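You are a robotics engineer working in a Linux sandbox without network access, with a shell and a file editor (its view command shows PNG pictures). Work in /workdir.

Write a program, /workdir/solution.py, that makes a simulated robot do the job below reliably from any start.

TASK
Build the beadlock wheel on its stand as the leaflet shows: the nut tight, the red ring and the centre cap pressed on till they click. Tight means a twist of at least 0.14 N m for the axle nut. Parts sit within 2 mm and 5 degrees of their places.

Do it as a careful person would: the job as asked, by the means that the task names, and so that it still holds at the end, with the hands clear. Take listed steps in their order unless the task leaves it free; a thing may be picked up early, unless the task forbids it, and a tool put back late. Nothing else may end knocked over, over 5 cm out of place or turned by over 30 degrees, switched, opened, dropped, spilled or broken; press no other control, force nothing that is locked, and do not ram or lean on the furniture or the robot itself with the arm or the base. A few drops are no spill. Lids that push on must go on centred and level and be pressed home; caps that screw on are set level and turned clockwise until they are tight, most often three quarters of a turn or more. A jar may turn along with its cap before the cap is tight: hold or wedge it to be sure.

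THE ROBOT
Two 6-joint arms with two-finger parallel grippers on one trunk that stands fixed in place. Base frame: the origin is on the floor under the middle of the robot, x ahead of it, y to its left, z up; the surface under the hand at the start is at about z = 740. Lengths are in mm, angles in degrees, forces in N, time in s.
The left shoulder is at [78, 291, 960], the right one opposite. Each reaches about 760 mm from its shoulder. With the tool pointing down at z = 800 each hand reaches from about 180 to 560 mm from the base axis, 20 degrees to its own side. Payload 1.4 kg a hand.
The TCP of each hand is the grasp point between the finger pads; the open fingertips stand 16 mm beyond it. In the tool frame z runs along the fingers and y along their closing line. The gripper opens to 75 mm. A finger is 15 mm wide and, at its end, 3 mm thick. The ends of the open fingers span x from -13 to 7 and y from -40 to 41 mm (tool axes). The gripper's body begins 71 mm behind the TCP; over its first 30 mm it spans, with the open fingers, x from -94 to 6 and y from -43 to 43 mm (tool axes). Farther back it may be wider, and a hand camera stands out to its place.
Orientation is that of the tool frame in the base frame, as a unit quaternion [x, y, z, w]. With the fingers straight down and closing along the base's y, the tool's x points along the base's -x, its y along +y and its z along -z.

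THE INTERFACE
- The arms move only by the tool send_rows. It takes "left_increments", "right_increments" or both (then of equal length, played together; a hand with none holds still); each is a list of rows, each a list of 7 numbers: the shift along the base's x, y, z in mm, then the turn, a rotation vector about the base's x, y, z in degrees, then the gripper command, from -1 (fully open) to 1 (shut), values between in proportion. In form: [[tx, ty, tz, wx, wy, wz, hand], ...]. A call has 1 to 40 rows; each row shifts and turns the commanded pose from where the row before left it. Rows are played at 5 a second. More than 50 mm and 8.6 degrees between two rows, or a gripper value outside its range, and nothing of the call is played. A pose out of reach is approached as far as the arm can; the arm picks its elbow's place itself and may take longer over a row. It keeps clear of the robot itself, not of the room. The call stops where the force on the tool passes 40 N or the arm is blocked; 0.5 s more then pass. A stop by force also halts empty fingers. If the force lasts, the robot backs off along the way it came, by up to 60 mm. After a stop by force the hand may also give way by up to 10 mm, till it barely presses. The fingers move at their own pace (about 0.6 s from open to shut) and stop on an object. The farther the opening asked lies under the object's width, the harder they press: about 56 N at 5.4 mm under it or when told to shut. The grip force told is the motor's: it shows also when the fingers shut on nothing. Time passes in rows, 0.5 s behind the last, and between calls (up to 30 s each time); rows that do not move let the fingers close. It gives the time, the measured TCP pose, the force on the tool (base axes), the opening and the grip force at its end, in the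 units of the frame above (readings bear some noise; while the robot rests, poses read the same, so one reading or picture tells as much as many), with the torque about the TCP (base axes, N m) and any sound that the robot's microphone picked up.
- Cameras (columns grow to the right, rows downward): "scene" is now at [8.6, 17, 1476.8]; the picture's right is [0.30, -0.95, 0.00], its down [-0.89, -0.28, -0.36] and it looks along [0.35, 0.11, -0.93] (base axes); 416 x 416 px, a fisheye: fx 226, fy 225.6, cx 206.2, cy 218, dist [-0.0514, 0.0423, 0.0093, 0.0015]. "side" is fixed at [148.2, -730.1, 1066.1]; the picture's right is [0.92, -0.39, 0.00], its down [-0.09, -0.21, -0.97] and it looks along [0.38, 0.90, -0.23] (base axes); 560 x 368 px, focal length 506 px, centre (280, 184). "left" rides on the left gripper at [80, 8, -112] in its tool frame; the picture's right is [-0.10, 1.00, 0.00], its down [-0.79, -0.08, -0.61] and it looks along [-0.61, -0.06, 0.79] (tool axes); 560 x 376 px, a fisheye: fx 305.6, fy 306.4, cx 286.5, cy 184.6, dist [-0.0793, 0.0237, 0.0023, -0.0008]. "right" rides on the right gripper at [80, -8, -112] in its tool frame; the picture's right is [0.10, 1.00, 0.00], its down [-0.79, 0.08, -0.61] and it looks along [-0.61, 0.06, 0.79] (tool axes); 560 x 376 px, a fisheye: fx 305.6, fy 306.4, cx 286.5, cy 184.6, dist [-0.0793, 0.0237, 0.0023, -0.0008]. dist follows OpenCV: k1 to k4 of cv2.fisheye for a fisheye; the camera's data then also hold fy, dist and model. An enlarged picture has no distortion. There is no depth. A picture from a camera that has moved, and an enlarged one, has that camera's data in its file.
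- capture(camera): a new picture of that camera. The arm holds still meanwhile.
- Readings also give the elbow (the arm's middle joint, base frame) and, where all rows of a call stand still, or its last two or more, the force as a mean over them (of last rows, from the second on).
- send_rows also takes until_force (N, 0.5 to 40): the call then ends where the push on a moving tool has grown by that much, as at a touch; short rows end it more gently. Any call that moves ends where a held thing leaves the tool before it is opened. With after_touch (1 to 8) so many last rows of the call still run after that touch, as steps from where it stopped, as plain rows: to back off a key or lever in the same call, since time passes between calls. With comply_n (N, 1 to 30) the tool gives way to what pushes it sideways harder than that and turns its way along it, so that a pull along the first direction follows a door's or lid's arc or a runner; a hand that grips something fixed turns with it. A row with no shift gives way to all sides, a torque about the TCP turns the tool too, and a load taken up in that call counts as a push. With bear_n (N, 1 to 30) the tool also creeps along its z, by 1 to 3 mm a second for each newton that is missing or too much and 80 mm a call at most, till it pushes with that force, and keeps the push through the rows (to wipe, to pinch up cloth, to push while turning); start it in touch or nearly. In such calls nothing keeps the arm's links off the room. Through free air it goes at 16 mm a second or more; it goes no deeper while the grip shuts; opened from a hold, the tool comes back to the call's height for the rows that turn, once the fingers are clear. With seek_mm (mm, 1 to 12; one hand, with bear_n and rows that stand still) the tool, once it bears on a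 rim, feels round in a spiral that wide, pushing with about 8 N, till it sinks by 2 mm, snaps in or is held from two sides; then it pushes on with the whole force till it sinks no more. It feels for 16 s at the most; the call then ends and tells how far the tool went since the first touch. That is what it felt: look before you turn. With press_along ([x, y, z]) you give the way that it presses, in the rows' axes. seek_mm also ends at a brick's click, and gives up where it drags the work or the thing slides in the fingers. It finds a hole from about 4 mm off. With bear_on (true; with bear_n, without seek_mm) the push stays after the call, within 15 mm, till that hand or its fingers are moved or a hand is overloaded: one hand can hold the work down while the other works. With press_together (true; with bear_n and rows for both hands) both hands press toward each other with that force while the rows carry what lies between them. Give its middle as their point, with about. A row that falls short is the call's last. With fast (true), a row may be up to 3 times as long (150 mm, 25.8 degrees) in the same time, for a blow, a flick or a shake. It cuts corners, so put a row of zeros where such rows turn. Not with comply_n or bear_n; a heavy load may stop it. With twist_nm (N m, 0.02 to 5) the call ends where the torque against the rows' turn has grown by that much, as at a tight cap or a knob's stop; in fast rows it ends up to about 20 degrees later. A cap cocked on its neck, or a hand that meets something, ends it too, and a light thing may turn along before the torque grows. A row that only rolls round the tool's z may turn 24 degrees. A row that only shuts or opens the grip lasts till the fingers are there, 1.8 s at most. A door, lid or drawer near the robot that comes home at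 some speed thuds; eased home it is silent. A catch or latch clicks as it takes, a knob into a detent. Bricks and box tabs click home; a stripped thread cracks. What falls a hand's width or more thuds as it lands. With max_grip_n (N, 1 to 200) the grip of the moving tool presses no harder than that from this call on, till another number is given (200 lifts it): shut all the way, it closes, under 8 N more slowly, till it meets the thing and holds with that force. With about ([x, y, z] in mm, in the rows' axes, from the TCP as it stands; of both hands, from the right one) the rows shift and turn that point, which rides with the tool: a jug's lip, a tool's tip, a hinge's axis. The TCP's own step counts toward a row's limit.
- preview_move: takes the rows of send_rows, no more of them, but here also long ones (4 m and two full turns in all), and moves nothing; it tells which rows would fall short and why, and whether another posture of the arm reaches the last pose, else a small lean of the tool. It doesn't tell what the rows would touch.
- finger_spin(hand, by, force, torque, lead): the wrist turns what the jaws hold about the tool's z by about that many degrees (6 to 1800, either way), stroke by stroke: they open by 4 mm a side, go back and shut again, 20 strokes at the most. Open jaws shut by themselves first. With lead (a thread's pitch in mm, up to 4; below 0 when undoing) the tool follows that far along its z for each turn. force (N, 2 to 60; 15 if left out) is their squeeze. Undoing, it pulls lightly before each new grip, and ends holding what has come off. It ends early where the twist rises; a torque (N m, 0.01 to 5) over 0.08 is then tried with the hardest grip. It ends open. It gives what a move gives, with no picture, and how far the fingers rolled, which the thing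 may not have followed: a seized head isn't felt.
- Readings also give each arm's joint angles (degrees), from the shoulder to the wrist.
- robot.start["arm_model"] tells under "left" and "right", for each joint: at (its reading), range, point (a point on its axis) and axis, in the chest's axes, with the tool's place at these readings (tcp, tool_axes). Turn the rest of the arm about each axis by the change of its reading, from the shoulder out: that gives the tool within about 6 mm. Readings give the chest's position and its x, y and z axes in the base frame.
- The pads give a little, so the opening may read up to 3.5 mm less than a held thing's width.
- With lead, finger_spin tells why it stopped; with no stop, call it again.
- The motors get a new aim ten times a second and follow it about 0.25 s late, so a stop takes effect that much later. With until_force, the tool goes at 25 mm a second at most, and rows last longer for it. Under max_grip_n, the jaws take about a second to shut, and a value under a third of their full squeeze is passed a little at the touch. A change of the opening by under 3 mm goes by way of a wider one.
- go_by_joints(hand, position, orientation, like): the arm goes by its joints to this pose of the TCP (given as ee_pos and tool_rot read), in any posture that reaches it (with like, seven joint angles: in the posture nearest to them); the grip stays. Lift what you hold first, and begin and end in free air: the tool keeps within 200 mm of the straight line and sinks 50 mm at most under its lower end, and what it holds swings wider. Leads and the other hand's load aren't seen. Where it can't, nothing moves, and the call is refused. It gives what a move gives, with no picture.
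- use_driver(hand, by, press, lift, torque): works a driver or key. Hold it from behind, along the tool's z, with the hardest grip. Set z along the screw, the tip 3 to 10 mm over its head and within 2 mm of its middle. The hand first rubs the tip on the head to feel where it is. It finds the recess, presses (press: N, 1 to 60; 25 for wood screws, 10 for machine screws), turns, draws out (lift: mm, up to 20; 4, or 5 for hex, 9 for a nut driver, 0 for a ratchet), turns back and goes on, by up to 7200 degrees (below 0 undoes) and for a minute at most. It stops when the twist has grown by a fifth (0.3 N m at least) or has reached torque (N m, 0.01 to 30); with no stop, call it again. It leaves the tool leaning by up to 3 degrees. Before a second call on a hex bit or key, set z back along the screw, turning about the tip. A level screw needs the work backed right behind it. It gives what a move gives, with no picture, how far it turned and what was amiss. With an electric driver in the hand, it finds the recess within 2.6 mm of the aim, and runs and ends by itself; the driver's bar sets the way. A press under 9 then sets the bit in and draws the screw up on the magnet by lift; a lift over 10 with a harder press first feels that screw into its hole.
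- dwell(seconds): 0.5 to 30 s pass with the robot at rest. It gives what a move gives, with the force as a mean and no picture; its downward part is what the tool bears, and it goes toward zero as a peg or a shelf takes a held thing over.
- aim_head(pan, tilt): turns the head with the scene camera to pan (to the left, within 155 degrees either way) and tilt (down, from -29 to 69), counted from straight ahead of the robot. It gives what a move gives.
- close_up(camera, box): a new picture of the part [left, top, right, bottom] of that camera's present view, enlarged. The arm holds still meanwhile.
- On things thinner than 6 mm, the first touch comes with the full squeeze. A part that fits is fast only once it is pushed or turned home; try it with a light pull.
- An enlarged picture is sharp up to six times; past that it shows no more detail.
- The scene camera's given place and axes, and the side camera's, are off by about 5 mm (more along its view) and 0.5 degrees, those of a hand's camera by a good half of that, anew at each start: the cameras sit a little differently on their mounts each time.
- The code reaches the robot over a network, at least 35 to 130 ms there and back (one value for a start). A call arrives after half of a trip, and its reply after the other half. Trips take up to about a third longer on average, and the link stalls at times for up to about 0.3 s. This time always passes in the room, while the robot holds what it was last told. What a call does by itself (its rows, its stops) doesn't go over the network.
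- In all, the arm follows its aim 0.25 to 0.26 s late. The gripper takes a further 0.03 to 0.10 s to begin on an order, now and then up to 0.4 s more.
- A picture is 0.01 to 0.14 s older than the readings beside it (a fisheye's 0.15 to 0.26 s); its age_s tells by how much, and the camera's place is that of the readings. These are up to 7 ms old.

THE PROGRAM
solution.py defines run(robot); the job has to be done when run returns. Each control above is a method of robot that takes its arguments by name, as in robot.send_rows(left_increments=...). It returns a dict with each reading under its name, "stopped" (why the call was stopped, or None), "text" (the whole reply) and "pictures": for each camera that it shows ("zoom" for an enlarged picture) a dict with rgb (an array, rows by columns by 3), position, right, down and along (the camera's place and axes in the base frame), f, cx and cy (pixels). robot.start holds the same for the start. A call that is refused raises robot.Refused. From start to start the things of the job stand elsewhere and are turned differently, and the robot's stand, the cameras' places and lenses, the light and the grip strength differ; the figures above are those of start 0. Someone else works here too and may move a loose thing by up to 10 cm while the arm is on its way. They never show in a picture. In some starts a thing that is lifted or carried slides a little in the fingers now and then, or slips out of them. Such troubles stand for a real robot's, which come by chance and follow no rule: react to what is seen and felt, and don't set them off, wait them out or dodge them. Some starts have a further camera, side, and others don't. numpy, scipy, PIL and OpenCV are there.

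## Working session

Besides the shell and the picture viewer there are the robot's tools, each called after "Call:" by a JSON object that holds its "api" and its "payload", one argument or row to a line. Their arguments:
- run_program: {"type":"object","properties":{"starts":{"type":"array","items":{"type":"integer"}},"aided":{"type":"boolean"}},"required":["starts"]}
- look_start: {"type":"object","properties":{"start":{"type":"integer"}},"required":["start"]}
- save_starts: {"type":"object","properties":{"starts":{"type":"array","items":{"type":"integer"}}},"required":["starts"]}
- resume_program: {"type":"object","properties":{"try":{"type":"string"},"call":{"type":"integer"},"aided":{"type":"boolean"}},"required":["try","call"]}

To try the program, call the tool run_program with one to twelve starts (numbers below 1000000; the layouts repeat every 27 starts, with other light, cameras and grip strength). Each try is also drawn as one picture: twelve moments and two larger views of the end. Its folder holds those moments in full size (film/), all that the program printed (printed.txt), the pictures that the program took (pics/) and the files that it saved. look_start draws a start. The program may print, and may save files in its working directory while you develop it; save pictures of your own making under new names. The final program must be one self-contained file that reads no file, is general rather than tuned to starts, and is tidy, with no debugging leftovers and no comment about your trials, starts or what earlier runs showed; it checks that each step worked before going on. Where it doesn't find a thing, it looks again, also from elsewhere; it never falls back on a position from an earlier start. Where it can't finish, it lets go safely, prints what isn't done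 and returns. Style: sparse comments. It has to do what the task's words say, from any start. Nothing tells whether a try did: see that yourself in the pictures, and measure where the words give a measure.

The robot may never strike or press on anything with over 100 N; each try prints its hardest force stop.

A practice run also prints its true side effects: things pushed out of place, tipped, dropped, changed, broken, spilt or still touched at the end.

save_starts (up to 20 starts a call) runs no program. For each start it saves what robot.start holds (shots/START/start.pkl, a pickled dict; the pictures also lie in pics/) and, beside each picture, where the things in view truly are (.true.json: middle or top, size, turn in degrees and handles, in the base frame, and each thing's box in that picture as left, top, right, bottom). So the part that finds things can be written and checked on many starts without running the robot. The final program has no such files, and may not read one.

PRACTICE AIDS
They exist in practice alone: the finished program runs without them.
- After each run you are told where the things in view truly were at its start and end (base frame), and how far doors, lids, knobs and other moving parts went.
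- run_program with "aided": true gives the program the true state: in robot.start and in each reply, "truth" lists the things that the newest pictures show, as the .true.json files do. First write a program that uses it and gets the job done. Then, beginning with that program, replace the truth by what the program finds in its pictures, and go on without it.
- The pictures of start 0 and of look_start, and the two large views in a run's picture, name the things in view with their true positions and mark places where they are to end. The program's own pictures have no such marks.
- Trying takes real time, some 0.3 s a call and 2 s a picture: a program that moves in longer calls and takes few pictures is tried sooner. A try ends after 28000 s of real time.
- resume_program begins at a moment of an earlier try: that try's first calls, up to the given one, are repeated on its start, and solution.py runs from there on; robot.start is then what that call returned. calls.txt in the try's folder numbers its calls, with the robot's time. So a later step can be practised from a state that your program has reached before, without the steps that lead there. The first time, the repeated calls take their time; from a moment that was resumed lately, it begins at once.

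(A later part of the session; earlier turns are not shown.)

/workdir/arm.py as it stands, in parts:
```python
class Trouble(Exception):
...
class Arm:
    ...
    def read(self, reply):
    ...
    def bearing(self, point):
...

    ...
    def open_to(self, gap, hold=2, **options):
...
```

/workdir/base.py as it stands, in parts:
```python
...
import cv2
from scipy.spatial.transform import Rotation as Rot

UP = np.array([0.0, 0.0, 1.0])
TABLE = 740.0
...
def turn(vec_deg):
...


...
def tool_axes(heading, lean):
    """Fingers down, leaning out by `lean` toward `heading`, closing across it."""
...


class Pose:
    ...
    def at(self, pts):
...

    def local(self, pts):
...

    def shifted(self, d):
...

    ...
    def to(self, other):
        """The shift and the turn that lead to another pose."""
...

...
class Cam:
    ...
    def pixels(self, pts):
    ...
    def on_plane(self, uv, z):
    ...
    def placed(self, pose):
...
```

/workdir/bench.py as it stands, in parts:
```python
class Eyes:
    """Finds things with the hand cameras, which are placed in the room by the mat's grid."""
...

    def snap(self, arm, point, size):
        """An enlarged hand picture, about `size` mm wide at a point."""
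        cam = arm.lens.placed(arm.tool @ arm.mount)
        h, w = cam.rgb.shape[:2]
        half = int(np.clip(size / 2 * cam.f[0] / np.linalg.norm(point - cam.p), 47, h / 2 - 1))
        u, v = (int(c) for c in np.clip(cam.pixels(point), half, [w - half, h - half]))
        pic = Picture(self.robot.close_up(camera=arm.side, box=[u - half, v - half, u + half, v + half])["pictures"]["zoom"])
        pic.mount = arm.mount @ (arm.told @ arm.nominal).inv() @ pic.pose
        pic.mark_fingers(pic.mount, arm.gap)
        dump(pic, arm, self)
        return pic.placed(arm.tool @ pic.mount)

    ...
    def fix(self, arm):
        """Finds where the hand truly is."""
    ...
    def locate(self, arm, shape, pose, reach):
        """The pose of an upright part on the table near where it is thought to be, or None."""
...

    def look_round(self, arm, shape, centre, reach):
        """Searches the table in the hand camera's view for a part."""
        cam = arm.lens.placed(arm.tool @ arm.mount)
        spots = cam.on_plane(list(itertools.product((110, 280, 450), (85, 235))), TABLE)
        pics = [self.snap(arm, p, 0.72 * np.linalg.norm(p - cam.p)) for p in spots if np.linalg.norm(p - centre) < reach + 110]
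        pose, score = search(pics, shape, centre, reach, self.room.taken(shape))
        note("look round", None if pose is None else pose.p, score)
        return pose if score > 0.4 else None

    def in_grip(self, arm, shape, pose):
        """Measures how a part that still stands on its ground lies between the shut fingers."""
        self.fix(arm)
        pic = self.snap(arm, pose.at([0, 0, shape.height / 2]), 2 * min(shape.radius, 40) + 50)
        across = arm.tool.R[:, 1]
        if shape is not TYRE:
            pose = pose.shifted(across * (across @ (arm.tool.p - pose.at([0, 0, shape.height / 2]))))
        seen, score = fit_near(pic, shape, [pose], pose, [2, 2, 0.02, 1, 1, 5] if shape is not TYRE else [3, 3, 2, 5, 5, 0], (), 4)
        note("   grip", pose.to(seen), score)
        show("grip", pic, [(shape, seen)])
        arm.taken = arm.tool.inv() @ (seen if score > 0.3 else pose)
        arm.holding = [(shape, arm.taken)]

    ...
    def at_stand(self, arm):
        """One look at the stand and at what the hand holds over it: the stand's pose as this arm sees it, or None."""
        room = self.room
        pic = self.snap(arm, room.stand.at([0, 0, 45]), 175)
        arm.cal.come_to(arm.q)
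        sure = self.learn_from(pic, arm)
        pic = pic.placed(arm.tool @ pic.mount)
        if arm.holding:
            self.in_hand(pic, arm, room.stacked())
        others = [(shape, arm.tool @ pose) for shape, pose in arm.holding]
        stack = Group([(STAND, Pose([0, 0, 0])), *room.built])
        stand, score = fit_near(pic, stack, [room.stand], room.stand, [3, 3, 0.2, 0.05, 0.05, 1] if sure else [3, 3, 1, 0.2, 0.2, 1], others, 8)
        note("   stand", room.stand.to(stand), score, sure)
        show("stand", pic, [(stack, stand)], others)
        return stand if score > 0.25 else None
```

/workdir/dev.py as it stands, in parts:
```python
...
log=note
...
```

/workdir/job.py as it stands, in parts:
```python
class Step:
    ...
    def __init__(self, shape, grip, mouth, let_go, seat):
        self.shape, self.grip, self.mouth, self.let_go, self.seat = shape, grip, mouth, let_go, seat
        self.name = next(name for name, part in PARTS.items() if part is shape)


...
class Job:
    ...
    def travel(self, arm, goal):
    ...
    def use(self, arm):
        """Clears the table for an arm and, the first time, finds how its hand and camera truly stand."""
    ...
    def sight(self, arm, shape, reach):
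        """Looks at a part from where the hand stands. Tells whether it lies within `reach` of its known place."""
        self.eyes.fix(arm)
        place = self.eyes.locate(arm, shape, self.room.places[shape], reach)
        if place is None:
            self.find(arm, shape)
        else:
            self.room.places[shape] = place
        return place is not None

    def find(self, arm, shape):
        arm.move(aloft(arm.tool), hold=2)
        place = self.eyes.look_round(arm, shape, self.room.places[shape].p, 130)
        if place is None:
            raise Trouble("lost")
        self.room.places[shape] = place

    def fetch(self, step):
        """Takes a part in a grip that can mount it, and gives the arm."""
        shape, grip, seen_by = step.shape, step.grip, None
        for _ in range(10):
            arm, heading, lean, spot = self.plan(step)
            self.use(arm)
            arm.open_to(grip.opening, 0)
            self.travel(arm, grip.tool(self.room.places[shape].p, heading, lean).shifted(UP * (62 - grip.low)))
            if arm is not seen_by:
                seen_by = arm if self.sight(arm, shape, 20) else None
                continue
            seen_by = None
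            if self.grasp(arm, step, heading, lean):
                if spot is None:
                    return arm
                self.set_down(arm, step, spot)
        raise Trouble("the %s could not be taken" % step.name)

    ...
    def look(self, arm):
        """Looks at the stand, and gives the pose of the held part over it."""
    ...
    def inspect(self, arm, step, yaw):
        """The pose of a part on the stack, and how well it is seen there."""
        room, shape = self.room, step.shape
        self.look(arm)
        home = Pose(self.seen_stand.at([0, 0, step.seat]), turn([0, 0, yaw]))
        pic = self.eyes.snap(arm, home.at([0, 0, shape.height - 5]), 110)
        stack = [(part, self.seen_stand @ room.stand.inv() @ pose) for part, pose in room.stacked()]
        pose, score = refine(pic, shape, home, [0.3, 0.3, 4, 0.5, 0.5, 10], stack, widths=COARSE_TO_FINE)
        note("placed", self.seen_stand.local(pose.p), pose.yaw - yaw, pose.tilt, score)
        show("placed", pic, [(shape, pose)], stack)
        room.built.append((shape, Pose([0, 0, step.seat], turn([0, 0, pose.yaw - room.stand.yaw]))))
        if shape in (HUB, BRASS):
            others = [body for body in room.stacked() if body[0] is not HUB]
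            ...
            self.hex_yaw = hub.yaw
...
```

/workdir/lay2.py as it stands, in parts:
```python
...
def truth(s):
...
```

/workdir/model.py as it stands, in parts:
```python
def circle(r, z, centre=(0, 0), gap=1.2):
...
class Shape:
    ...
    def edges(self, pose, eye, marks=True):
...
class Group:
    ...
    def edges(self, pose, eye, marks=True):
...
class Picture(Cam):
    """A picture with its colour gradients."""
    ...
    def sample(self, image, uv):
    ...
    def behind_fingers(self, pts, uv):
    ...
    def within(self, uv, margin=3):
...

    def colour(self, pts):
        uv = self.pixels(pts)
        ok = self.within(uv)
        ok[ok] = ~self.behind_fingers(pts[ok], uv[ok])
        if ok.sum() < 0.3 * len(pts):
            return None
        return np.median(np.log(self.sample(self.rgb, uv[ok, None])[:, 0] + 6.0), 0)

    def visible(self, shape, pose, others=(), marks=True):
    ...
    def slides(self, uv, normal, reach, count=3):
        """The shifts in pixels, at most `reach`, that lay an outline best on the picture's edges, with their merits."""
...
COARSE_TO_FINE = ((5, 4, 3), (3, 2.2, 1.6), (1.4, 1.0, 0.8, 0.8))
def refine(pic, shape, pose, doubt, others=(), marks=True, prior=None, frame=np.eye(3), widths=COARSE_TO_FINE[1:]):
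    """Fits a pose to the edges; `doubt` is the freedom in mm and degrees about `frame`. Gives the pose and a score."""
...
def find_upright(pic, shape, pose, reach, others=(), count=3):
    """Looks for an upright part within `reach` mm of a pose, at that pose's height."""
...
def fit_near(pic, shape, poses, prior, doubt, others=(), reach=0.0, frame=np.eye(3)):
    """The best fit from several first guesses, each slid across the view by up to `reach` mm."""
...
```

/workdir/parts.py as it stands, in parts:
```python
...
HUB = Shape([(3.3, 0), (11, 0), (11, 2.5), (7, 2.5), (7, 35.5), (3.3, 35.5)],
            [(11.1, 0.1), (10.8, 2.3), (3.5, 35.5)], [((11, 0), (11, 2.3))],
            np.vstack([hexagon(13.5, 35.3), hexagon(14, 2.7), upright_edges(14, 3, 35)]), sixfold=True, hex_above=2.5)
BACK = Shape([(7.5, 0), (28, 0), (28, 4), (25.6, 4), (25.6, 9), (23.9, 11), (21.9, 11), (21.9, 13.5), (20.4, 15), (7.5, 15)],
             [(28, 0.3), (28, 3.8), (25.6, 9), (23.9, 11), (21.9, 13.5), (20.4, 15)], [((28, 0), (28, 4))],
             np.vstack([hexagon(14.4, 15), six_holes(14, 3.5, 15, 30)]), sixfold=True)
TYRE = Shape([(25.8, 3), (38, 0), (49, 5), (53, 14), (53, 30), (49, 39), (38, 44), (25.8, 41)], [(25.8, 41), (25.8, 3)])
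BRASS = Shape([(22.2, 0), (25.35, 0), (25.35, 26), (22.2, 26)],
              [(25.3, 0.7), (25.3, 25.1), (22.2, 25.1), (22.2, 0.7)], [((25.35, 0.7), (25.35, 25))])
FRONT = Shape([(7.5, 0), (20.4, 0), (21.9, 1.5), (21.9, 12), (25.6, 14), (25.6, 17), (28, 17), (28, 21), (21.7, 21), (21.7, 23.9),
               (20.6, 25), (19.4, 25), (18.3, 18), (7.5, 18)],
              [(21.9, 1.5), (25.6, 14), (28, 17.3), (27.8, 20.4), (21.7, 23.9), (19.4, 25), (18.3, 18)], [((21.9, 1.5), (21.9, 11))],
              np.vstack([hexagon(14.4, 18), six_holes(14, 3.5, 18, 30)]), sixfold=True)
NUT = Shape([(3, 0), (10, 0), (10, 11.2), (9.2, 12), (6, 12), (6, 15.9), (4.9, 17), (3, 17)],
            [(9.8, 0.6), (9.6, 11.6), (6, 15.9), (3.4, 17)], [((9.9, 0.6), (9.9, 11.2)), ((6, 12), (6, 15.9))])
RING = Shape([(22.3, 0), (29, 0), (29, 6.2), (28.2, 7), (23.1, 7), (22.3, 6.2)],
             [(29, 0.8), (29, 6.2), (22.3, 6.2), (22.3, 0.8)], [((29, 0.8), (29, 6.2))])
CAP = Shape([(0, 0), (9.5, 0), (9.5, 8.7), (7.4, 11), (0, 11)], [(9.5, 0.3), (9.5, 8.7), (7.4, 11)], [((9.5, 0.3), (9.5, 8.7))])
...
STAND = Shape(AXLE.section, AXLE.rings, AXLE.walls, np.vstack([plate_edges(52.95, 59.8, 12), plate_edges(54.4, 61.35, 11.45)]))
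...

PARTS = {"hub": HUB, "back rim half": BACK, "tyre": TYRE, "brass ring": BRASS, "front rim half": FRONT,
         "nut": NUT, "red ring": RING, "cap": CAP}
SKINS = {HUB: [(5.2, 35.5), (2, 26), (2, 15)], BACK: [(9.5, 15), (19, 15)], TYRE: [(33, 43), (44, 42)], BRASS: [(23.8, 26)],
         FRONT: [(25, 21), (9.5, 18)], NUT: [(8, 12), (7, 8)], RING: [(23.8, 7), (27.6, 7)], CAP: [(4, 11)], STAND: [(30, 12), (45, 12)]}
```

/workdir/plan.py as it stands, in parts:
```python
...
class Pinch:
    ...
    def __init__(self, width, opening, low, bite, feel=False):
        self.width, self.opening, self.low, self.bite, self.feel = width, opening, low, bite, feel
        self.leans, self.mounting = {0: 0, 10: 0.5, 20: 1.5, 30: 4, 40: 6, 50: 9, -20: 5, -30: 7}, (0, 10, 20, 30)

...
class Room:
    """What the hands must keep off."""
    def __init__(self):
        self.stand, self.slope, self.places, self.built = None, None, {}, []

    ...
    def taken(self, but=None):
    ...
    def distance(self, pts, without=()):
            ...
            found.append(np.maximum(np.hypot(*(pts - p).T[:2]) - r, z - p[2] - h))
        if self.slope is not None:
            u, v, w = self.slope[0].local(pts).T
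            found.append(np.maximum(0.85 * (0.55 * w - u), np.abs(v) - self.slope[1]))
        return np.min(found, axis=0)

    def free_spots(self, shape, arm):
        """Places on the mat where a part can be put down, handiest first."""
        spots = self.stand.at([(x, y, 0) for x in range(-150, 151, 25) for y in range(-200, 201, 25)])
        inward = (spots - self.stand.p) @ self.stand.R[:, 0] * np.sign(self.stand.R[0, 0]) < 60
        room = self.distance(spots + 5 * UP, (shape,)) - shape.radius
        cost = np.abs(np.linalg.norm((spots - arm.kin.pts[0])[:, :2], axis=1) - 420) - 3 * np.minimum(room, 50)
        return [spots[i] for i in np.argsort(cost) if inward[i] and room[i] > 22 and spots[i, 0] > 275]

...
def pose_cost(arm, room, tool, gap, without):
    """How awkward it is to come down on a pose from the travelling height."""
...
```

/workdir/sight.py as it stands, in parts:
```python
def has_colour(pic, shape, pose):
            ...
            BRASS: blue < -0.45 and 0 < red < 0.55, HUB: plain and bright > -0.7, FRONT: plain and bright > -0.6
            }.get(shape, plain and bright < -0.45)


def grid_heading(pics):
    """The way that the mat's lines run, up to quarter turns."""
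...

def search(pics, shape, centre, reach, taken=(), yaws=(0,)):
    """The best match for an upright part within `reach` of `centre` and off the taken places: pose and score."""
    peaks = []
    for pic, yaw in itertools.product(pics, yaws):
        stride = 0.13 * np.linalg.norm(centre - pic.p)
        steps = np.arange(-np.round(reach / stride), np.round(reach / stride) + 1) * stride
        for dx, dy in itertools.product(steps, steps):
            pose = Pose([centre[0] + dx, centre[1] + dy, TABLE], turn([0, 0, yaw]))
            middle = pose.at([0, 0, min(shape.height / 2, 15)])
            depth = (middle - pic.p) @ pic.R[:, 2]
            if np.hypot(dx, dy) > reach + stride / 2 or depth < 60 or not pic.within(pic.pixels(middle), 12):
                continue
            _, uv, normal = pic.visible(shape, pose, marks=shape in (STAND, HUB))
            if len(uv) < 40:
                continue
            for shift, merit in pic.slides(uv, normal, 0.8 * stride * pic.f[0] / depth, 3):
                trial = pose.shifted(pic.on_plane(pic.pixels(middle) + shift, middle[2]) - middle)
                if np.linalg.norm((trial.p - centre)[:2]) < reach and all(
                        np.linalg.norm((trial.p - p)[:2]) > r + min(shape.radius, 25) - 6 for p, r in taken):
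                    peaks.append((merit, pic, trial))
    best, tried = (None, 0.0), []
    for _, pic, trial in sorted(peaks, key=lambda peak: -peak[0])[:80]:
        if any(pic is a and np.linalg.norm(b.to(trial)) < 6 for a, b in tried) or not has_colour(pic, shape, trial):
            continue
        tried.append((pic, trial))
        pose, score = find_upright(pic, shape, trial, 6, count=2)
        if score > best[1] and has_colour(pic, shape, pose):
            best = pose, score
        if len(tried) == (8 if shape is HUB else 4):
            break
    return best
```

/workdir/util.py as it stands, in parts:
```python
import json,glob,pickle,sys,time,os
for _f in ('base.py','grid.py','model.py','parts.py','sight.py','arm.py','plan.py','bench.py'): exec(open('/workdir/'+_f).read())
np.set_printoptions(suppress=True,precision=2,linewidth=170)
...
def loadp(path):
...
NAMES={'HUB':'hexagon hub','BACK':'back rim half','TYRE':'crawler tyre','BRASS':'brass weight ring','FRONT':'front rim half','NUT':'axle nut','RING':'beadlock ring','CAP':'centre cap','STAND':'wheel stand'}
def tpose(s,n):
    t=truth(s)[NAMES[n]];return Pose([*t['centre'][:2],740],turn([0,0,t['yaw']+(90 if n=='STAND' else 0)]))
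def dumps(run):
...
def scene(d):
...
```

View /workdir/v/a.png

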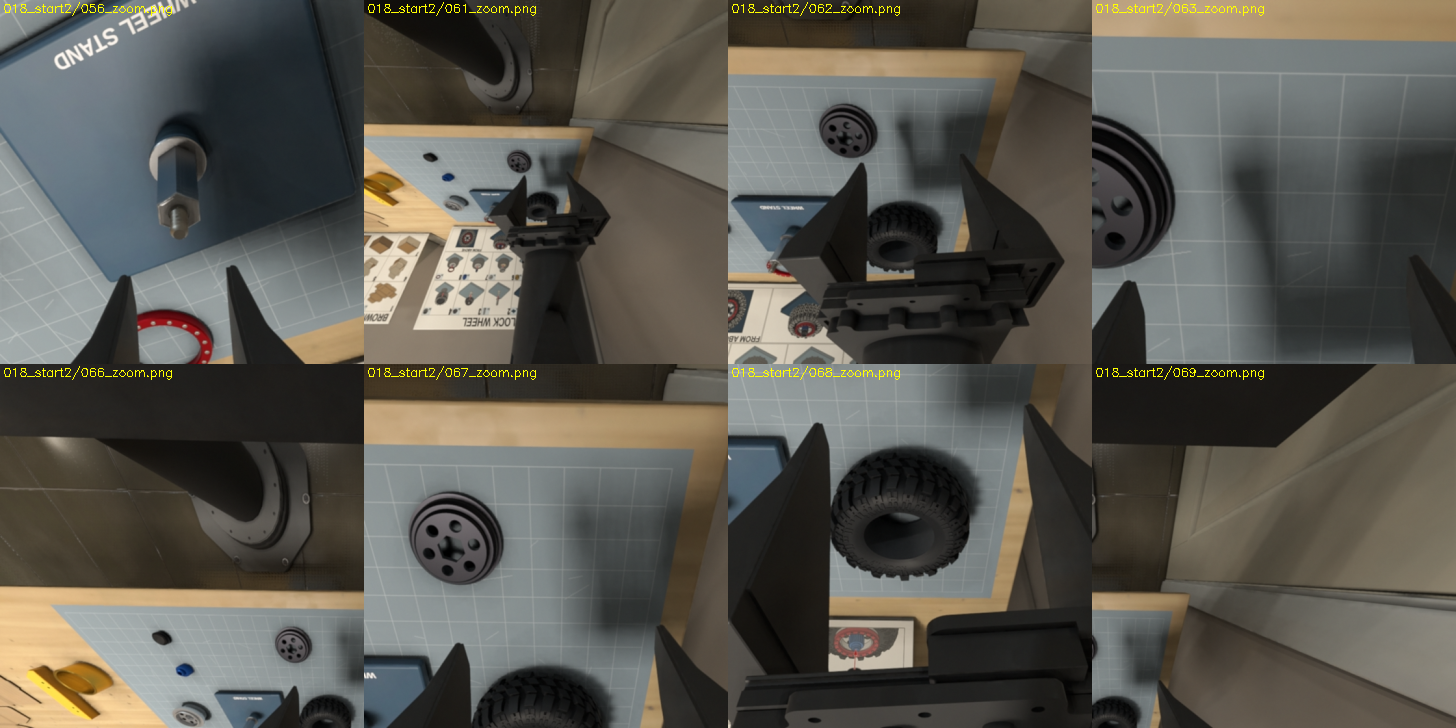

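```bash
cd /workdir; cat t22.out | tail -19; cat t15.py e4.py lay2.py; cat > t25.py <<'EOF'
from util import *
D=dumps('018_start2')
for d in D[-4:]:
    pic,room,eyes,a=scene(d);P=Pose([322,264,740],turn([0,0,12]))
    p,sc=find_upright(pic,BACK,P,8)
    own=pic.colour(p.at(np.vstack([circle(r,z,gap=6)[:,:3] for r,z in SKINS[BACK]])));g=pic.colour(p.at(circle(40,0,gap=6)[:,:3]))
    print(d['file'],p.p,sc,own,g,has_colour(pic,BACK,p))
EOF
python3 t25.py
```

```text
0 l20/-10   l20/-15   l-45/90   l20/0     r20/-30   r20/0     r20/44    r20/0     33s
1 l10/14    l10/-15   l-37/60   l20/-44   r10/15    r10/0     r10/0     r10/30    12s
2 l10/-10   l0/0      l-37/14   l20/0     l10/0     l10/0     l30/15    l10/0     10s
3 l10/-8    r20/0     l-37/30   l20/0     l10/-15   l10/0     r20/0     l10/0     21s
4 r20/-23   l20/15    l-37/90   l20/0     r20/0     r20/60    r20/0     r20/15    21s
5 l30/5     l30/0     l-37/75   l30/0     l30/0     l30/0     l30/0     r50/0>410,-71 49s
6 r20/17    l20/15    l-37/75   l20/0     l20/0     l20/0     l20/0     r30/0     24s
7 r20/-28   l10/0     l-37/60   l20/0     l20/-45   l20/0     r30/0     r20/0     19s
8 r20/71    l30/0>498,53 r-45/75   r20/0     r20/0     r40/0>410,-70 r20/0     r20/0     28s
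9 l40/-20>498,264 r20/-15   l-37/75   l20/0     r20/15    r30/0     l20/0     l20/0     28s
from util import *
S=[int(a) for a in sys.argv[1:]];H=pickle.load(open('H.pkl','rb'))
for s in S:
    pics=[loadp(f) for f in sorted(glob.glob(f'runs/008_start{s}/pics/*_zoom.png'))]
    raw=loadp(sorted(glob.glob(f'runs/008_start{s}/pics/*_scene.png'))[-1]);t=time.time()
    x,y=np.mgrid[120:800:10,-800:800:10];P=np.stack([x,y,0*x+740],-1)
    c=np.log(raw.sample(raw.rgb,raw.pixels(P))+20.0);b=cv2.GaussianBlur(np.exp(8*(c[...,2]-c[...,0])),(0,0),8,borderType=cv2.BORDER_CONSTANT)
    centre=P.reshape(-1,3)[b.argmax()].astype(float)
    near=sorted(pics,key=lambda p:np.linalg.norm(p.pixels(centre)-208))
    h=grid_heading(near[:2])
    st,sc=search(near[:3],STAND,centre,200,yaws=(h,h+90))
    o=f"{s} mat {(centre-tpose(s,'STAND').p)[:2]} h {h} stand {np.linalg.norm(st.p-H[s]-tpose(s,'STAND').p):.0f}/{sc:.2f} {st.yaw:.1f}|"
    taken=[(st.p,55)]
    for n in ('TYRE','FRONT','BACK','BRASS','RING','NUT','CAP','HUB'):
        sh=globals()[n];p,sc=search(pics,sh,st.p,350,taken)
        if p is None: o+=f' {n} none';continue
        taken.append((p.p,sh.radius));o+=f" {n[:2]} {np.linalg.norm(p.p-H[s]-tpose(s,n).p):.0f}/{sc:.2f}"
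    print(o,round(time.time()-t),flush=True)

def run(robot):
    np.set_printoptions(suppress=True,precision=2,linewidth=170)
    A=[Arm(robot,'left'),Arm(robot,'right')]
    for a in A:
        q=a.joints(Pose([215,340*a.sign,990],tool_axes(14*a.sign,0)))
        print(q,a.swing(q),a.q)
    r=robot.aim_head(pan=10,tilt=58)
    cam=Cam(robot.capture(camera='scene')['pictures']['scene'])
    for x in (300,600):
        for y in (-290,-40,210,480):
            u,v=cam.pixels([x,y,750])
            robot.close_up(camera='scene',box=[int(u-50),int(v-50),int(u+50),int(v+50)])
import json,pickle,glob,numpy as np
np.set_printoptions(suppress=True)
def truth(s):
    T={}
    for f in glob.glob(f'shots/{s%27}/pics/*.true.json'):
        for t in json.load(open(f))['things']: T[t['name']]=t
    return T
if __name__=='__main__':
  for s in range(27):
    T=truth(s)
    st=T['wheel stand'];a=np.radians(st['yaw']+90);R=np.array([[np.cos(a),np.sin(a)],[-np.sin(a),np.cos(a)]])
    o=f"{s:2d} "
    for n in ['hexagon hub','back rim half','crawler tyre','brass weight ring','front rim half','axle nut','beadlock ring','centre cap','wheel leaflet','printed bumper','door lever']:
        if n in T:
            v=R@(np.array(T[n]['centre'][:2])-st['centre'][:2]); o+=f"{n[:4]}({v[0]:.0f},{v[1]:.0f}) "
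            if n=='wheel leaflet': o+=f"{T[n]['yaw']-st['yaw']:.0f} "
    print(o)
    print('     L',[int(np.hypot(T[n]['centre'][0]-60,T[n]['centre'][1]-300)) for n in ['wheel stand','hexagon hub','back rim half','crawler tyre','brass weight ring','front rim half','axle nut','beadlock ring','centre cap']],'R',[int(np.hypot(T[n]['centre'][0]-60,T[n]['centre'][1]+300)) for n in ['wheel stand','hexagon hub','back rim half','crawler tyre','brass weight ring','front rim half','axle nut','beadlock ring','centre cap']])
/workdir/runs/018_start2/pics/066_zoom [319.97 263.81 740.  ] 0.6305061611512592 [4.56 4.52 4.54] [4.94 5.   5.  ] False
/workdir/runs/018_start2/pics/067_zoom [320.44 263.97 740.  ] 0.6843795283444244 [4.58 4.53 4.55] [4.94 4.99 4.99] False
/workdir/runs/018_start2/pics/068_zoom [322. 264. 740.] 0.0 None None False
/workdir/runs/018_start2/pics/069_zoom [318.34 264.43 740.  ] 0.8751062458172646 None None False
```

```bash
cd /workdir; cat t22.out | tail -18; ps aux | grep t22 | head -3; python3 lay2.py | grep -v "^     L" | sed 's/.*whee/whee/' | cut -c1-70 | head -27; python3 -c "
from lay2 import truth
print(truth(2)['wheel leaflet'])"
```

```text
0 l20/-10   l20/-15   l-45/90   l20/0     r20/-30   r20/0     r20/44    r20/0     33s
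1 l10/14    l10/-15   l-37/60   l20/-44   r10/15    r10/0     r10/0     r10/30    12s
2 l10/-10   l0/0      l-37/14   l20/0     l10/0     l10/0     l30/15    l10/0     10s
3 l10/-8    r20/0     l-37/30   l20/0     l10/-15   l10/0     r20/0     l10/0     21s
4 r20/-23   l20/15    l-37/90   l20/0     r20/0     r20/60    r20/0     r20/15    21s
5 l30/5     l30/0     l-37/75   l30/0     l30/0     l30/0     l30/0     r50/0>410,-71 49s
6 r20/17    l20/15    l-37/75   l20/0     l20/0     l20/0     l20/0     r30/0     24s
7 r20/-28   l10/0     l-37/60   l20/0     l20/-45   l20/0     r30/0     r20/0     19s
8 r20/71    l30/0>498,53 r-45/75   r20/0     r20/0     r40/0>410,-70 r20/0     r20/0     28s
9 l40/-20>498,264 r20/-15   l-37/75   l20/0     r20/15    r30/0     l20/0     l20/0     28s
10 l10/2     l10/15    l-37/15   l10/0     l30/0     l20/0     l20/0     l40/0>390,40 23s
11 l20/-50   r30/0     r37/-90   l20/0     l20/0     l20/0     r20/0     l30/0     23s
agent     3876  0.0  0.0   4320  2636 ?        S    21:18   0:00 grep t22
whee(313,-75) 1 prin(-45,-350) 
whee(309,-88) 7 prin(-45,-350) door(-326,407) 
whee(275,-55) 0 prin(-45,-350) door(-326,407) 
 3 hexa(-152,-86) back(70,-132) craw(46,177) bras(-3,-138) fron(-106,1
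whee(291,-52) -1 prin(-45,-350) door(-326,407) 
 5 hexa(-174,105) back(-130,190) craw(25,161) bras(-116,-75) fron(50,-
whee(303,-57) -4 prin(-45,-349) 
whee(323,5) -3 prin(-45,-349) 
 8 hexa(-102,-235) back(-115,135) craw(72,161) bras(-141,-30) fron(-35
whee(293,-120) -3 prin(-45,-349) door(-327,407) 
10 hexa(-190,-19) back(-185,189) craw(-50,179) bras(-109,41) fron(-91,
whee(300,-79) -1 prin(-45,-350) door(-326,407) 
12 hexa(-116,98) back(-54,173) craw(71,165) bras(-130,24) fron(-122,-9
whee(308,-96) 4 prin(-45,-350) door(-326,407) 
whee(275,2) -9 prin(-45,-350) door(-326,407) 
whee(303,-51) -4 prin(-45,-350) door(-326,407) 
whee(274,-113) -3 prin(-45,-349) door(-327,407) 
17 hexa(113,233) back(-159,164) craw(39,140) bras(-153,20) fron(32,-13
18 hexa(-68,105) back(-156,185) craw(49,161) bras(-88,-138) fron(-176,
whee(301,7) -1 prin(-45,-349) door(-327,407) 
whee(260,-26) -10 prin(-45,-350) door(-326,407) 
whee(304,-38) 4 prin(-45,-349) door(-327,407) 
whee(318,-52) -1 prin(-45,-349) 
whee(283,21) -2 prin(-45,-349) 
whee(296,-16) -8 prin(-45,-350) door(-326,407) 
whee(283,-35) -1 prin(-45,-349) door(-326,408) 
whee(313,-0) 10 prin(-45,-349) 
{'name': 'wheel leaflet', 'centre': [740.0, 110.0, 873.0], 'size': [420.0, 193.0, 265.0], 'yaw': -90.0, 'tilt': 0, 'foot_top_z': [740.0, 1005.0], 'box': [102, 241, 365, 412]}
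```

```bash
cd /workdir; pkill -f t22.py; cat > t26.py <<'EOF'
from util import *
H=pickle.load(open('H.pkl','rb'))
for n in ('STAND','TYRE','FRONT','BACK','BRASS','RING','NUT','CAP','HUB'):
    sh=globals()[n];o=[]
    for s in H:
        pics=[loadp(f) for f in sorted(glob.glob(f'runs/008_start{s}/pics/*_zoom.png'))]
        P=tpose(s,n).shifted(H[s]);pic=min(pics,key=lambda p:np.linalg.norm(p.pixels(P.p)-208))
        p,sc=find_upright(pic,sh,P,5)
        own=pic.colour(p.at(np.vstack([circle(r,z,gap=6)[:,:3] for r,z in SKINS[sh]])));g=pic.colour(p.at(circle(90 if sh is STAND else max(sh.radius+12,32),0,gap=6)[:,:3]))
        o.append('%d:%.2f(%.2f %.2f %.2f)%s'%(s,sc,own[0]-own[1],own[2]-own[1],own.mean()-g.mean(),'' if has_colour(pic,sh,p) else '!') if own is not None and g is not None else '%d:none'%s)
    print(n,*o)
EOF
python3 t26.py
```

```text
STAND 0:0.49(-0.24 0.15 -0.40) 1:0.55(-0.22 0.17 -0.39) 2:0.66(-0.18 0.07 -0.37) 5:0.66(-0.24 0.17 -0.41) 8:0.57(-0.24 0.18 -0.41) 10:0.67(-0.14 0.12 -0.38) 11:0.48(-0.30 0.21 -0.41) 17:0.46(-0.22 0.12 -0.29) 18:0.56(-0.27 0.22 -0.45) 22:0.54(-0.29 0.19 -0.40) 23:0.59(-0.30 0.22 -0.39) 26:0.60(-0.27 0.22 -0.39)
TYRE 0:0.55(0.00 0.00 -1.09) 1:0.63(-0.03 0.03 -1.04) 2:0.66(0.01 -0.07 -1.08) 5:0.52(0.00 0.00 -1.11) 8:0.65(-0.01 0.05 -1.09) 10:0.51(0.04 -0.05 -1.08) 11:0.48(-0.09 0.08 -1.11) 17:0.15(0.00 -0.07 -0.27)! 18:0.55(-0.03 0.10 -1.10) 22:0.54(-0.09 0.03 -1.00) 23:0.50(-0.07 0.07 -1.10) 26:0.57(-0.04 0.08 -1.08)
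FRONT 0:0.52(0.04 -0.05 0.06) 1:0.72(0.02 -0.01 0.54) 2:0.66(0.03 -0.06 0.40) 5:0.54(0.02 -0.02 0.10) 8:0.61(0.01 0.01 0.22) 10:0.64(0.08 -0.06 0.43) 11:0.69(-0.04 0.03 0.53) 17:0.56(0.03 -0.06 0.22) 18:0.51(-0.02 0.01 0.01) 22:0.58(-0.01 -0.01 0.33) 23:0.53(-0.02 0.02 0.12) 26:0.61(-0.01 0.05 0.35)
BACK 0:0.67(0.06 0.00 -1.54) 1:0.70(0.00 0.05 -1.63) 2:0.62(0.07 -0.02 -1.56) 5:0.69(0.05 0.05 -1.79) 8:0.68(0.02 0.08 -1.72) 10:0.64(0.13 0.02 -1.49) 11:0.67(-0.07 0.12 -1.59) 17:0.59(0.00 0.00 -1.58) 18:0.72(0.00 0.06 -1.74) 22:0.69(-0.05 0.10 -1.67) 23:0.68(-0.06 0.06 -1.71) 26:0.65(-0.07 0.06 -1.68)
BRASS 0:0.74(0.22 -0.71 -0.19) 1:0.75(0.18 -0.55 -0.01) 2:0.67(0.33 -1.32 -0.81) 5:0.68(0.20 -0.68 -0.40) 8:0.61(0.13 -0.02 -0.28)! 10:0.76(0.23 -0.60 -0.25) 11:0.73(0.14 -0.68 -0.49) 17:0.63(0.23 -0.82 0.13) 18:0.72(0.17 -0.61 -0.19) 22:0.54(0.17 -0.61 -0.37) 23:0.68(0.17 -0.61 -0.05) 26:0.72(0.18 -0.61 -0.34)
RING 0:0.82(1.42 0.05 -0.58) 1:0.85(1.34 0.12 -0.93) 2:0.82(1.35 -0.02 -1.13) 5:0.81(1.35 0.06 -0.80) 8:0.84(1.20 0.09 -0.99) 10:0.82(1.51 0.10 -0.97) 11:0.86(1.34 0.22 -1.06) 17:0.81(1.23 -0.06 -0.56) 18:0.85(1.46 0.10 -1.01) 22:0.79(1.34 0.15 -0.98) 23:0.81(1.27 0.23 -0.97) 26:0.80(1.22 0.16 -0.63)
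NUT 0:0.68(-0.82 0.60 -0.96) 1:0.67(-0.88 0.66 -1.12) 2:0.68(-0.61 0.47 -0.30) 5:0.70(-0.69 0.61 -0.82) 8:0.67(-0.79 0.67 -1.19) 10:0.68(-0.77 0.63 -1.20) 11:0.67(-0.98 0.69 -1.15) 17:0.66(-0.67 0.55 -0.59) 18:0.74(-0.75 0.63 -0.38) 22:0.67(-0.72 0.58 -0.67) 23:0.63(-0.78 0.65 -1.09) 26:0.67(-0.81 0.65 -0.73)
CAP 0:0.77(0.04 -0.06 -1.07) 1:0.81(0.02 -0.04 -0.83) 2:0.77(0.06 -0.10 -0.71) 5:0.79(0.06 0.00 -1.25) 8:0.79(0.02 -0.01 -0.86) 10:0.78(0.11 -0.08 -1.20) 11:0.81(-0.07 0.03 -1.28) 17:0.79(0.04 -0.09 -0.87) 18:0.79(-0.01 0.04 -1.13) 22:0.79(-0.03 0.02 -0.73) 23:0.75(-0.01 0.01 -1.21) 26:0.78(-0.01 0.04 -0.83)
HUB 0:0.29(-0.10 0.04 -0.24) 1:0.36(0.01 -0.02 -0.04) 2:0.49(0.02 -0.07 0.03) 5:0.43(-0.03 0.05 -0.24) 8:0.49(0.01 -0.02 0.10) 10:0.48(0.08 -0.05 0.31) 11:0.62(-0.02 -0.00 0.43) 17:0.08(0.02 -0.07 -0.02) 18:0.41(-0.13 0.10 -0.24) 22:0.37(-0.13 0.08 -0.18) 23:0.65(-0.02 0.04 0.72) 26:0.35(-0.01 0.01 -0.12)
```

```bash
cd /workdir; python3 - <<'EOF'
s=open('sight.py').read()
a=s.index('def search(')
s=s[:a]+'''def search(pics, shape, centre, reach, taken=(), yaws=(0,)):
    """The best match for an upright part within `reach` of `centre` and off the taken places: pose and score."""
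    peaks = []
    for pic, yaw in itertools.product(pics, yaws):
        stride = 0.13 * np.linalg.norm(centre - pic.p)
        steps = np.arange(-np.round(reach / stride), np.round(reach / stride) + 1) * stride
        for dx, dy in itertools.product(steps, steps):
            pose = Pose([centre[0] + dx, centre[1] + dy, TABLE], turn([0, 0, yaw]))
            middle = pose.at([0, 0, min(shape.height / 2, 15)])
            depth = (middle - pic.p) @ pic.R[:, 2]
            if np.hypot(dx, dy) > reach + stride / 2 or depth < 60 or not pic.within(pic.pixels(middle), 12):
                continue
            _, uv, normal = pic.visible(shape, pose, marks=shape in (STAND, HUB))
            if len(uv) < 40:
                continue
            for shift, merit in pic.slides(uv, normal, 0.8 * stride * pic.f[0] / depth, 3):
                trial = pose.shifted(pic.on_plane(pic.pixels(middle) + shift, middle[2]) - middle)
                if np.linalg.norm((trial.p - centre)[:2]) < reach and all(
                        np.linalg.norm((trial.p - p)[:2]) > r + min(shape.radius, 25) - 6 for p, r in taken):
                    peaks.append((merit, pic, trial))
    peaks = [(merit * (1 + has_colour(pic, shape, trial)), pic, trial)
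             for merit, pic, trial in sorted(peaks, key=lambda peak: -peak[0])[:80] if pic.shows(shape, trial)]
    best, tried = (None, 0.0), []
    for _, pic, trial in sorted(peaks, key=lambda peak: -peak[0]):
        if len(tried) < (8 if shape is HUB else 5) and not any(pic is a and np.linalg.norm(b.to(trial)) < 6 for a, b in tried):
            tried.append((pic, trial))
            pose, score = find_upright(pic, shape, trial, 6, count=2)
            best = max(best, (pose, score - 0.2 * (not has_colour(pic, shape, pose))), key=lambda fit: fit[1])
    return best
'''
s=s.replace('''}.get(shape, plain and bright < -0.45)''','''}.get(shape, plain and bright < -0.3)''')
open('sight.py','w').write(s)
s=open('model.py').read()
s=s.replace('''    def colour(self, pts):
        uv = self.pixels(pts)
        ok = self.within(uv)
        ok[ok] = ~self.behind_fingers(pts[ok], uv[ok])
        if ok.sum() < 0.3 * len(pts):
            return None
        return np.median(np.log(self.sample(self.rgb, uv[ok, None])[:, 0] + 6.0), 0)
''','''    def in_view(self, pts):
        uv = self.pixels(pts)
        ok = self.within(uv) & ((pts - self.p) @ self.R[:, 2] > 5)
        ok[ok] = ~self.behind_fingers(pts[ok], uv[ok])
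        return uv, ok

    def shows(self, shape, pose):
        return self.in_view(shape.edges(pose, self.p)[0])[1].mean() > 0.7

    def colour(self, pts):
        uv, ok = self.in_view(pts)
        return np.median(np.log(self.sample(self.rgb, uv[ok, None])[:, 0] + 6.0), 0) if ok.mean() > 0.3 else None
''')
s=s.replace('''        uv = self.pixels(pts)
        ok = self.within(uv) & ((pts - self.p) @ self.R[:, 2] > 5)
        ok[ok] = ~self.behind_fingers(pts[ok], uv[ok])
        for body''','''        uv, ok = self.in_view(pts)
        for body''')
s=s.replace("from scipy","from scipy")
open('model.py','w').write(s)
s=open('plan.py').read()
s=s.replace('''        if self.slope is not None:
            u, v, w = self.slope[0].local(pts).T
            found.append(np.maximum(0.85 * (0.55 * w - u), np.abs(v) - self.slope[1]))
''','').replace("self.stand, self.slope, self.places, self.built = None, None, {}, []","self.stand, self.places, self.built = None, {}, []")
s=s.replace('''        spots = self.stand.at([(x, y, 0) for x in range(-150, 151, 25) for y in range(-200, 201, 25)])
        inward = (spots - self.stand.p) @ self.stand.R[:, 0] * np.sign(self.stand.R[0, 0]) < 60
''','''        spots = self.stand.at([(x, y, 0) for x in range(-150, 51, 25) for y in range(-175, 176, 25)])
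''').replace("if inward[i] and room[i]","if room[i]")
s=s.replace("{0: 0, 10: 0.5, 20: 1.5,","{0: 0.8, 10: 0.5, 20: 1.5,")
open('plan.py','w').write(s)

s=open('bench.py').read()
a=s.index('    def look_round(');b=s.index('    def in_grip(')
s=s[:a]+'''    def sees(self, arm, point):
        cam = arm.lens.placed(arm.tool @ arm.mount)
        u, v = cam.pixels(point)
        return 70 < u < 490 and 15 < v < 200 and np.linalg.norm(point - cam.p) < 1.9 * (cam.p[2] - TABLE)

    def look_round(self, arm, shape, point):
        """Searches the table round a point for a part."""
        pic = self.snap(arm, point, 190 + 2 * shape.radius)
        pose, score = search([pic], shape, point, 105, self.room.taken(shape))
        note("look round", point, None if pose is None else pose.p, score)
        return self.locate(arm, shape, pose, 8) if score > 0.3 else None

'''+s[b:]
s=s.replace('''    def snap(self''','''    def survey(self):
        """Finds the stand and as many parts as it can with the head camera."""
        room, pics = self.room, []
        self.robot.aim_head(pan=10, tilt=58)
        head = Cam(self.robot.capture(camera="scene")["pictures"]["scene"])
        for x, y in itertools.product((300, 600), (-290, -40, 210, 480)):
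            u, v = (int(c) for c in np.clip(head.pixels([x, y, TABLE]), 50, len(head.rgb) - 50))
            pics.append(Picture(self.robot.close_up(camera="scene", box=[u - 50, v - 50, u + 50, v + 50])["pictures"]["zoom"]))
        heading = grid_heading(pics)
        stand, score = search(pics, STAND, np.array([450, 80, TABLE]), 480, yaws=(heading, heading + 90))
        note("survey", heading, stand and stand.p, stand and stand.yaw, score)
        if score < 0.3:
            return False
        room.stand = self.mat = stand @ Pose([0, 0, 0], turn([0, 0, 180 * (stand.R[0, 0] < 0)]))
        for shape in (RING, NUT, TYRE, BACK, FRONT, BRASS, CAP, HUB):
            pose, score = search(pics, shape, stand.p, 330, room.taken())
            note("   ", pose and pose.p, score)
            if score > (0.3 if shape is HUB else 0.42):
                room.places[shape] = pose
        return True

    def snap(self''',1)
s=s.replace('''        stand, score = fit_near(pic, stack, [room.stand], room.stand, [3, 3, 0.2, 0.05, 0.05, 1] if sure else [3, 3, 1, 0.2, 0.2, 1], others, 8)
        note("   stand", room.stand.to(stand), score, sure)
''','''        stand, score = fit_near(pic, stack, [room.stand], room.stand, [3, 3, 0.2, 0.05, 0.05, 1] if sure else [3, 3, 1, 0.2, 0.2, 1], others, 8)
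        if sure:
            still = refine(pic, stack, room.stand, [0.2, 0.2, 0.1, 0.02, 0.02, 0.1], others, widths=COARSE_TO_FINE[2:])
            note("   still", room.stand.to(still[0]), still[1], room.stand.to(stand), score)
            if score < max(still[1] + 0.08, 0.35):
                stand, score = still
            else:
                room.stand = stand
        note("   stand", room.stand.to(stand), score, sure)
''')
open('bench.py','w').write(s)

s=open('job.py').read()
a=s.index('    def find(');b=s.index('    def fetch(')
s=s[:a]+'''    def viewpoint(self, point):
        """An arm and a pose from which its camera looks down on a point of the table."""
        ways = []
        for arm, (lean, ahead) in itertools.product(self.arms, {10: 55, 0: 25, 20: 90, 30: 140, -20: -30}.items()):
            heading = arm.bearing(point)
            tool = Pose(point + turn([0, 0, heading]) @ [-ahead, 0, 150], tool_axes(heading, lean))
            ways.append((pose_cost(arm, self.room, tool, 75, ()) + abs(lean - 5) / 10 + 3 * (arm is not self.working), arm, tool))
        cost, arm, tool = min(ways, key=lambda way: way[0])
        return (arm, tool) if cost < np.inf else (None, None)

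    def find(self, shape, near):
        """Searches the table for a part with the hand cameras, nearest places first."""
        room = self.room
        room.places.pop(shape, None)
        points = room.stand.at([(x, y, 0) for x in (-170, -40, 90) for y in range(-260, 261, 130)])
        points = [near * [1, 1, 0] + TABLE * UP] + sorted(points, key=lambda point: np.linalg.norm(point - near))
        while points:
            first, *points = points
            arm, tool = self.viewpoint(first)
            if arm is None:
                continue
            self.use(arm)
            arm.open_to(75, 0)
            self.travel(arm, tool)
            self.eyes.fix(arm)
            for point in [first] + [point for point in points if self.eyes.sees(arm, point)]:
                place = self.eyes.look_round(arm, shape, point)
                if place is not None:
                    room.places[shape] = place
                    return
            points = [point for point in points if not self.eyes.sees(arm, point)]
        raise Trouble("the %s is nowhere to be seen" % NAMES[shape])

'''+s[b:]
s=s.replace("            self.find(arm, shape)\n","            self.find(shape, self.room.places[shape].p)\n")
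s=s.replace('''        self.name = next(name for name, part in PARTS.items() if part is shape)
''','''        self.name = NAMES[shape]
''')
s=s.replace('''        room, shape = self.room, step.shape
        self.look(arm)
''','''        room, shape = self.room, step.shape
        room.built.append((shape, Pose([0, 0, step.seat], turn([0, 0, yaw - room.stand.yaw]))))
        self.look(arm)
        room.built.pop()
''')
open('job.py','w').write(s)
s=open('parts.py').read()
s=s.replace('''PARTS = {"hub": HUB, "back rim half": BACK, "tyre": TYRE, "brass ring": BRASS, "front rim half": FRONT,
         "nut": NUT, "red ring": RING, "cap": CAP}''','''NAMES = {HUB: "hub", BACK: "back rim half", TYRE: "tyre", BRASS: "brass ring", FRONT: "front rim half",
         NUT: "nut", RING: "red ring", CAP: "cap"}''')
open('parts.py','w').write(s)
s=open('dev.py').read()
s="\nPARTS={v:k for k,v in NAMES.items()}"+s
open('dev.py','w').write(s)
s=open('util.py').read()
s=s.replace("from lay2 import truth\nNAMES=","PARTS={v:k for k,v in NAMES.items()}\nfrom lay2 import truth\nTNAMES=").replace("truth(s)[NAMES[n]]","truth(s)[TNAMES[n]]")
open('util.py','w').write(s)
EOF
cat > t15.py <<'EOF'
from util import *
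S=[int(a) for a in sys.argv[1:]];H=pickle.load(open('H.pkl','rb'))
def note(*a): pass
class R:
    def aim_head(s,**k): pass
    def get(s):
        f=s.files.pop(0)[:-4];d=json.load(open(f+'.json'));d['rgb']=cv2.imread(f+'.png')[:,:,::-1].copy();return {'pictures':{'scene':d,'zoom':d}}
    def capture(s,**k): return s.get()
    def close_up(s,**k): return s.get()
for s in S:
    r=R();r.files=sorted(glob.glob(f'runs/008_start{s}/pics/*_scene.png'))[-1:]+sorted(glob.glob(f'runs/008_start{s}/pics/*_zoom.png'));t=time.time()
    room=Room();ok=Eyes(r,room).survey()
    o=f"{s} {ok} "
    if ok:
        o+=f"stand {np.linalg.norm(room.stand.p-H[s]-tpose(s,'STAND').p):.0f} {room.stand.yaw:.1f}|"
        for n in ('TYRE','FRONT','BACK','BRASS','RING','NUT','CAP','HUB'):
            p=room.places.get(globals()[n]);o+=f' {n} none' if p is None else f" {n[:2]} {np.linalg.norm(p.p-H[s]-tpose(s,n).p):.0f}"
    print(o,round(time.time()-t),flush=True)
EOF
(python3 t15.py 0 1 2 5 8 10 &  python3 t15.py 11 17 18 22 23 26; wait); ./build.sh devdata.py dev.py job.py ehelp.py e10.py
```

```text
survey -44.5 [483.87 -25.75 740.  ] -45.66 0.48
    [ 418.57 -193.33  740.  ] 0.86
    [481.24 131.52 740.  ] 0.74
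    [ 642.48 -234.21  740.  ] 0.48
    [ 589.04 -105.37  740.  ] 0.67
    [326.32  29.74 740.  ] 0.69
    [557.81 183.17 740.  ] 0.73
    [604.61  83.7  740.  ] 0.81
    [ 261.13 -172.72  740.  ] 0.62
11 True stand 0 -45.7| TY 255 FR 2 BA 3 BR 4 RI 3 NU 3 CA 5 HU 4 19
survey -44.5 [517.12   3.14 740.  ] -44.6 0.49
    [261.15 -73.14 740.  ] 0.82
    [395.23 -22.11 740.  ] 0.69
    [723.14  47.37 740.  ] 0.62
    [508.89 153.96 740.  ] 0.67
    [ 503.3  -193.48  740.  ] 0.54
    [408.46  84.2  740.  ] 0.76
    [365.88 -93.47 740.  ] 0.77
    [406.37 221.61 740.  ] 0.32
0 True stand 0 -44.6| TY 2 FR 2 BA 2 BR 2 RI 2 NU 0 CA 2 HU 171 19
survey 0.25 [364.76 418.52 740.  ] -1.69 0.5
    [302.45 153.92 740.  ] 0.81
    [248.55 280.83 740.  ] 0.67
    [543.24 270.8  740.  ] 0.36
    [203.09 584.39 740.  ] 0.6
    [396.3  282.51 740.  ] 0.57
    [209.94 437.85 740.  ] 0.62
    [280.95 226.98 740.  ] 0.79
    [423.23 714.25 740.  ] 0.27
17 True stand 1 -1.7| TYRE none FR 1 BA 3 BR 2 RI 2 NU 2 CA 1 HUB none 20
survey -45.25 [402.84 -37.84 740.  ] -45.89 0.55
    [ 345.77 -231.92  740.  ] 0.85
    [ 485.31 -118.78  740.  ] 0.7
    [584.94  37.47 740.  ] 0.64
    [466.96 161.55 740.  ] 0.71
    [ 291.93 -136.68  740.  ] 0.73
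    [229.61   9.05 740.  ] 0.75
    [246.29 -78.74 740.  ] 0.82
    [370.19  59.04 740.  ] 0.36
1 True stand 0 -45.9| TY 1 FR 2 BA 2 BR 3 RI 3 NU 2 CA 3 HU 1 21
survey -45.25 [545.59  29.89 740.  ] -45.53 0.58
    [ 367.9  -170.65  740.  ] 0.86
    [301.27 -18.39 740.  ] 0.75
    [692.89 108.11 740.  ] 0.55
    [566.85 270.99 740.  ] 0.72
    [451.54 185.87 740.  ] 0.52
    [384.12  -5.98 740.  ] 0.72
    [463.33 -84.76 740.  ] 0.8
    [570.98 151.49 740.  ] 0.42
18 True stand 1 -45.5| TY 0 FR 2 BA 1 BR 1 RI 1 NU 1 CA 1 HU 0 23
survey 1.0 [459.2 168.8 740. ] 0.81 0.67
    [577.95 108.02 740.  ] 0.83
    [359.64  74.22 740.  ] 0.69
    [463.56 315.89 740.  ] 0.67
    [311.33 332.34 740.  ] 0.64
    [462.41  35.44 740.  ] 0.67
    [ 376.16 -100.33  740.  ] 0.68
    [306.01  69.01 740.  ] 0.77
    [343.51 169.93 740.  ] 0.51
2 True stand 0 0.8| TY 3 FR 2 BA 3 BR 2 RI 2 NU 2 CA 3 HU 2 24
survey -45.0 [450.14 -71.06 740.  ] -44.78 0.55
    [351.51  -0.8  740.  ] 0.79
    [ 351.69 -223.2   740.  ] 0.73
    [662.46 -40.37 740.  ] 0.54
    [545.09  32.5  740.  ] 0.7
    [ 309.92 -285.83  740.  ] 0.58
    [ 531.81 -178.05  740.  ] 0.59
    [ 226.01 -114.68  740.  ] 0.81
    [ 600.74 -124.67  740.  ] 0.37
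22 True stand 0 -44.8| TY 2 FR 0 BA 1 BR 0 RI 1 NU 0 CA 1 HU 1 23
survey -45.25 [550.31  38.54 740.  ] -45.25 0.66
    [338.18 -68.76 740.  ] 0.81
    [425.03 -46.89 740.  ] 0.74
    [680.62 132.77 740.  ] 0.52
    [594.32 263.17 740.  ] 0.73
    [498.06 -83.   740.  ] 0.54
    [416.8   67.37 740.  ] 0.71
    [660.83   0.62 740.  ] 0.79
    [503.01 233.6  740.  ] 0.43
5 True stand 0 -45.2| TY 2 FR 2 BA 2 BR 2 RI 2 NU 1 CA 0 HU 3 23
survey -44.5 [464.5   31.59 740.  ] -44.5 0.6
    [410.23 -75.42 740.  ] 0.81
    [606.21 -33.51 740.  ] 0.64
    [644.99  95.82 740.  ] 0.53
    [538.71 164.4  740.  ] 0.68
    [411.53 180.39 740.  ] 0.53
    [306.98   1.79 740.  ] 0.69
    [ 461.54 -151.83  740.  ] 0.76
    [193.59   4.45 740.  ] 0.65
23 True stand 0 -44.5| TY 3 FR 1 BA 1 BR 1 RI 0 NU 2 CA 1 HU 1 23
survey -45.25 [ 551.42 -104.16  740.  ] -45.53 0.62
    [ 457.36 -291.05  740.  ] 0.84
    [ 677.2  -152.66  740.  ] 0.68
    [717.05 -41.81 740.  ] 0.64
    [567.59  73.54 740.  ] 0.68
    [ 447.95 -155.07  740.  ] 0.61
    [434.77 -24.75 740.  ] 0.41
    [ 338.13 -146.43  740.  ] 0.82
    [ 312.16 -195.99  740.  ] 0.55
8 True stand 0 -45.5| TY 1 FR 1 BA 3 BRASS none RI 2 NU 1 CA 2 HU 2 24
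survey -44.5 [482.81  35.49 740.  ] -44.84 0.61
    [342.45 -37.38 740.  ] 0.79
    [361.14  67.19 740.  ] 0.67
    [578.24 163.33 740.  ] 0.57
    [617.02 -11.67 740.  ] 0.66
    [ 410.55 -118.54  740.  ] 0.61
    [399.93 140.52 740.  ] 0.73
    [ 259.1 -149.4  740. ] 0.81
    [338.02 209.24 740.  ] 0.41
26 True stand 0 -44.8| TY 3 FR 1 BA 1 BR 1 RI 2 NU 1 CA 2 HU 363 21
survey 0.0 [513.96 116.6  740.  ] 0.03 0.68
    [503.54 -23.76 740.  ] 0.82
    [603.58 266.36 740.  ] 0.71
    [463.81 292.63 740.  ] 0.57
    [331.3  302.29 740.  ] 0.64
    [ 423.63 -160.96  740.  ] 0.66
    [406.6  157.14 740.  ] 0.76
    [617.19   3.73 740.  ] 0.78
    [325.87  97.37 740.  ] 0.49
10 True stand 0 0.0| TY 3 FR 4 BA 4 BR 2 RI 2 NU 2 CA 2 HU 2 19
```

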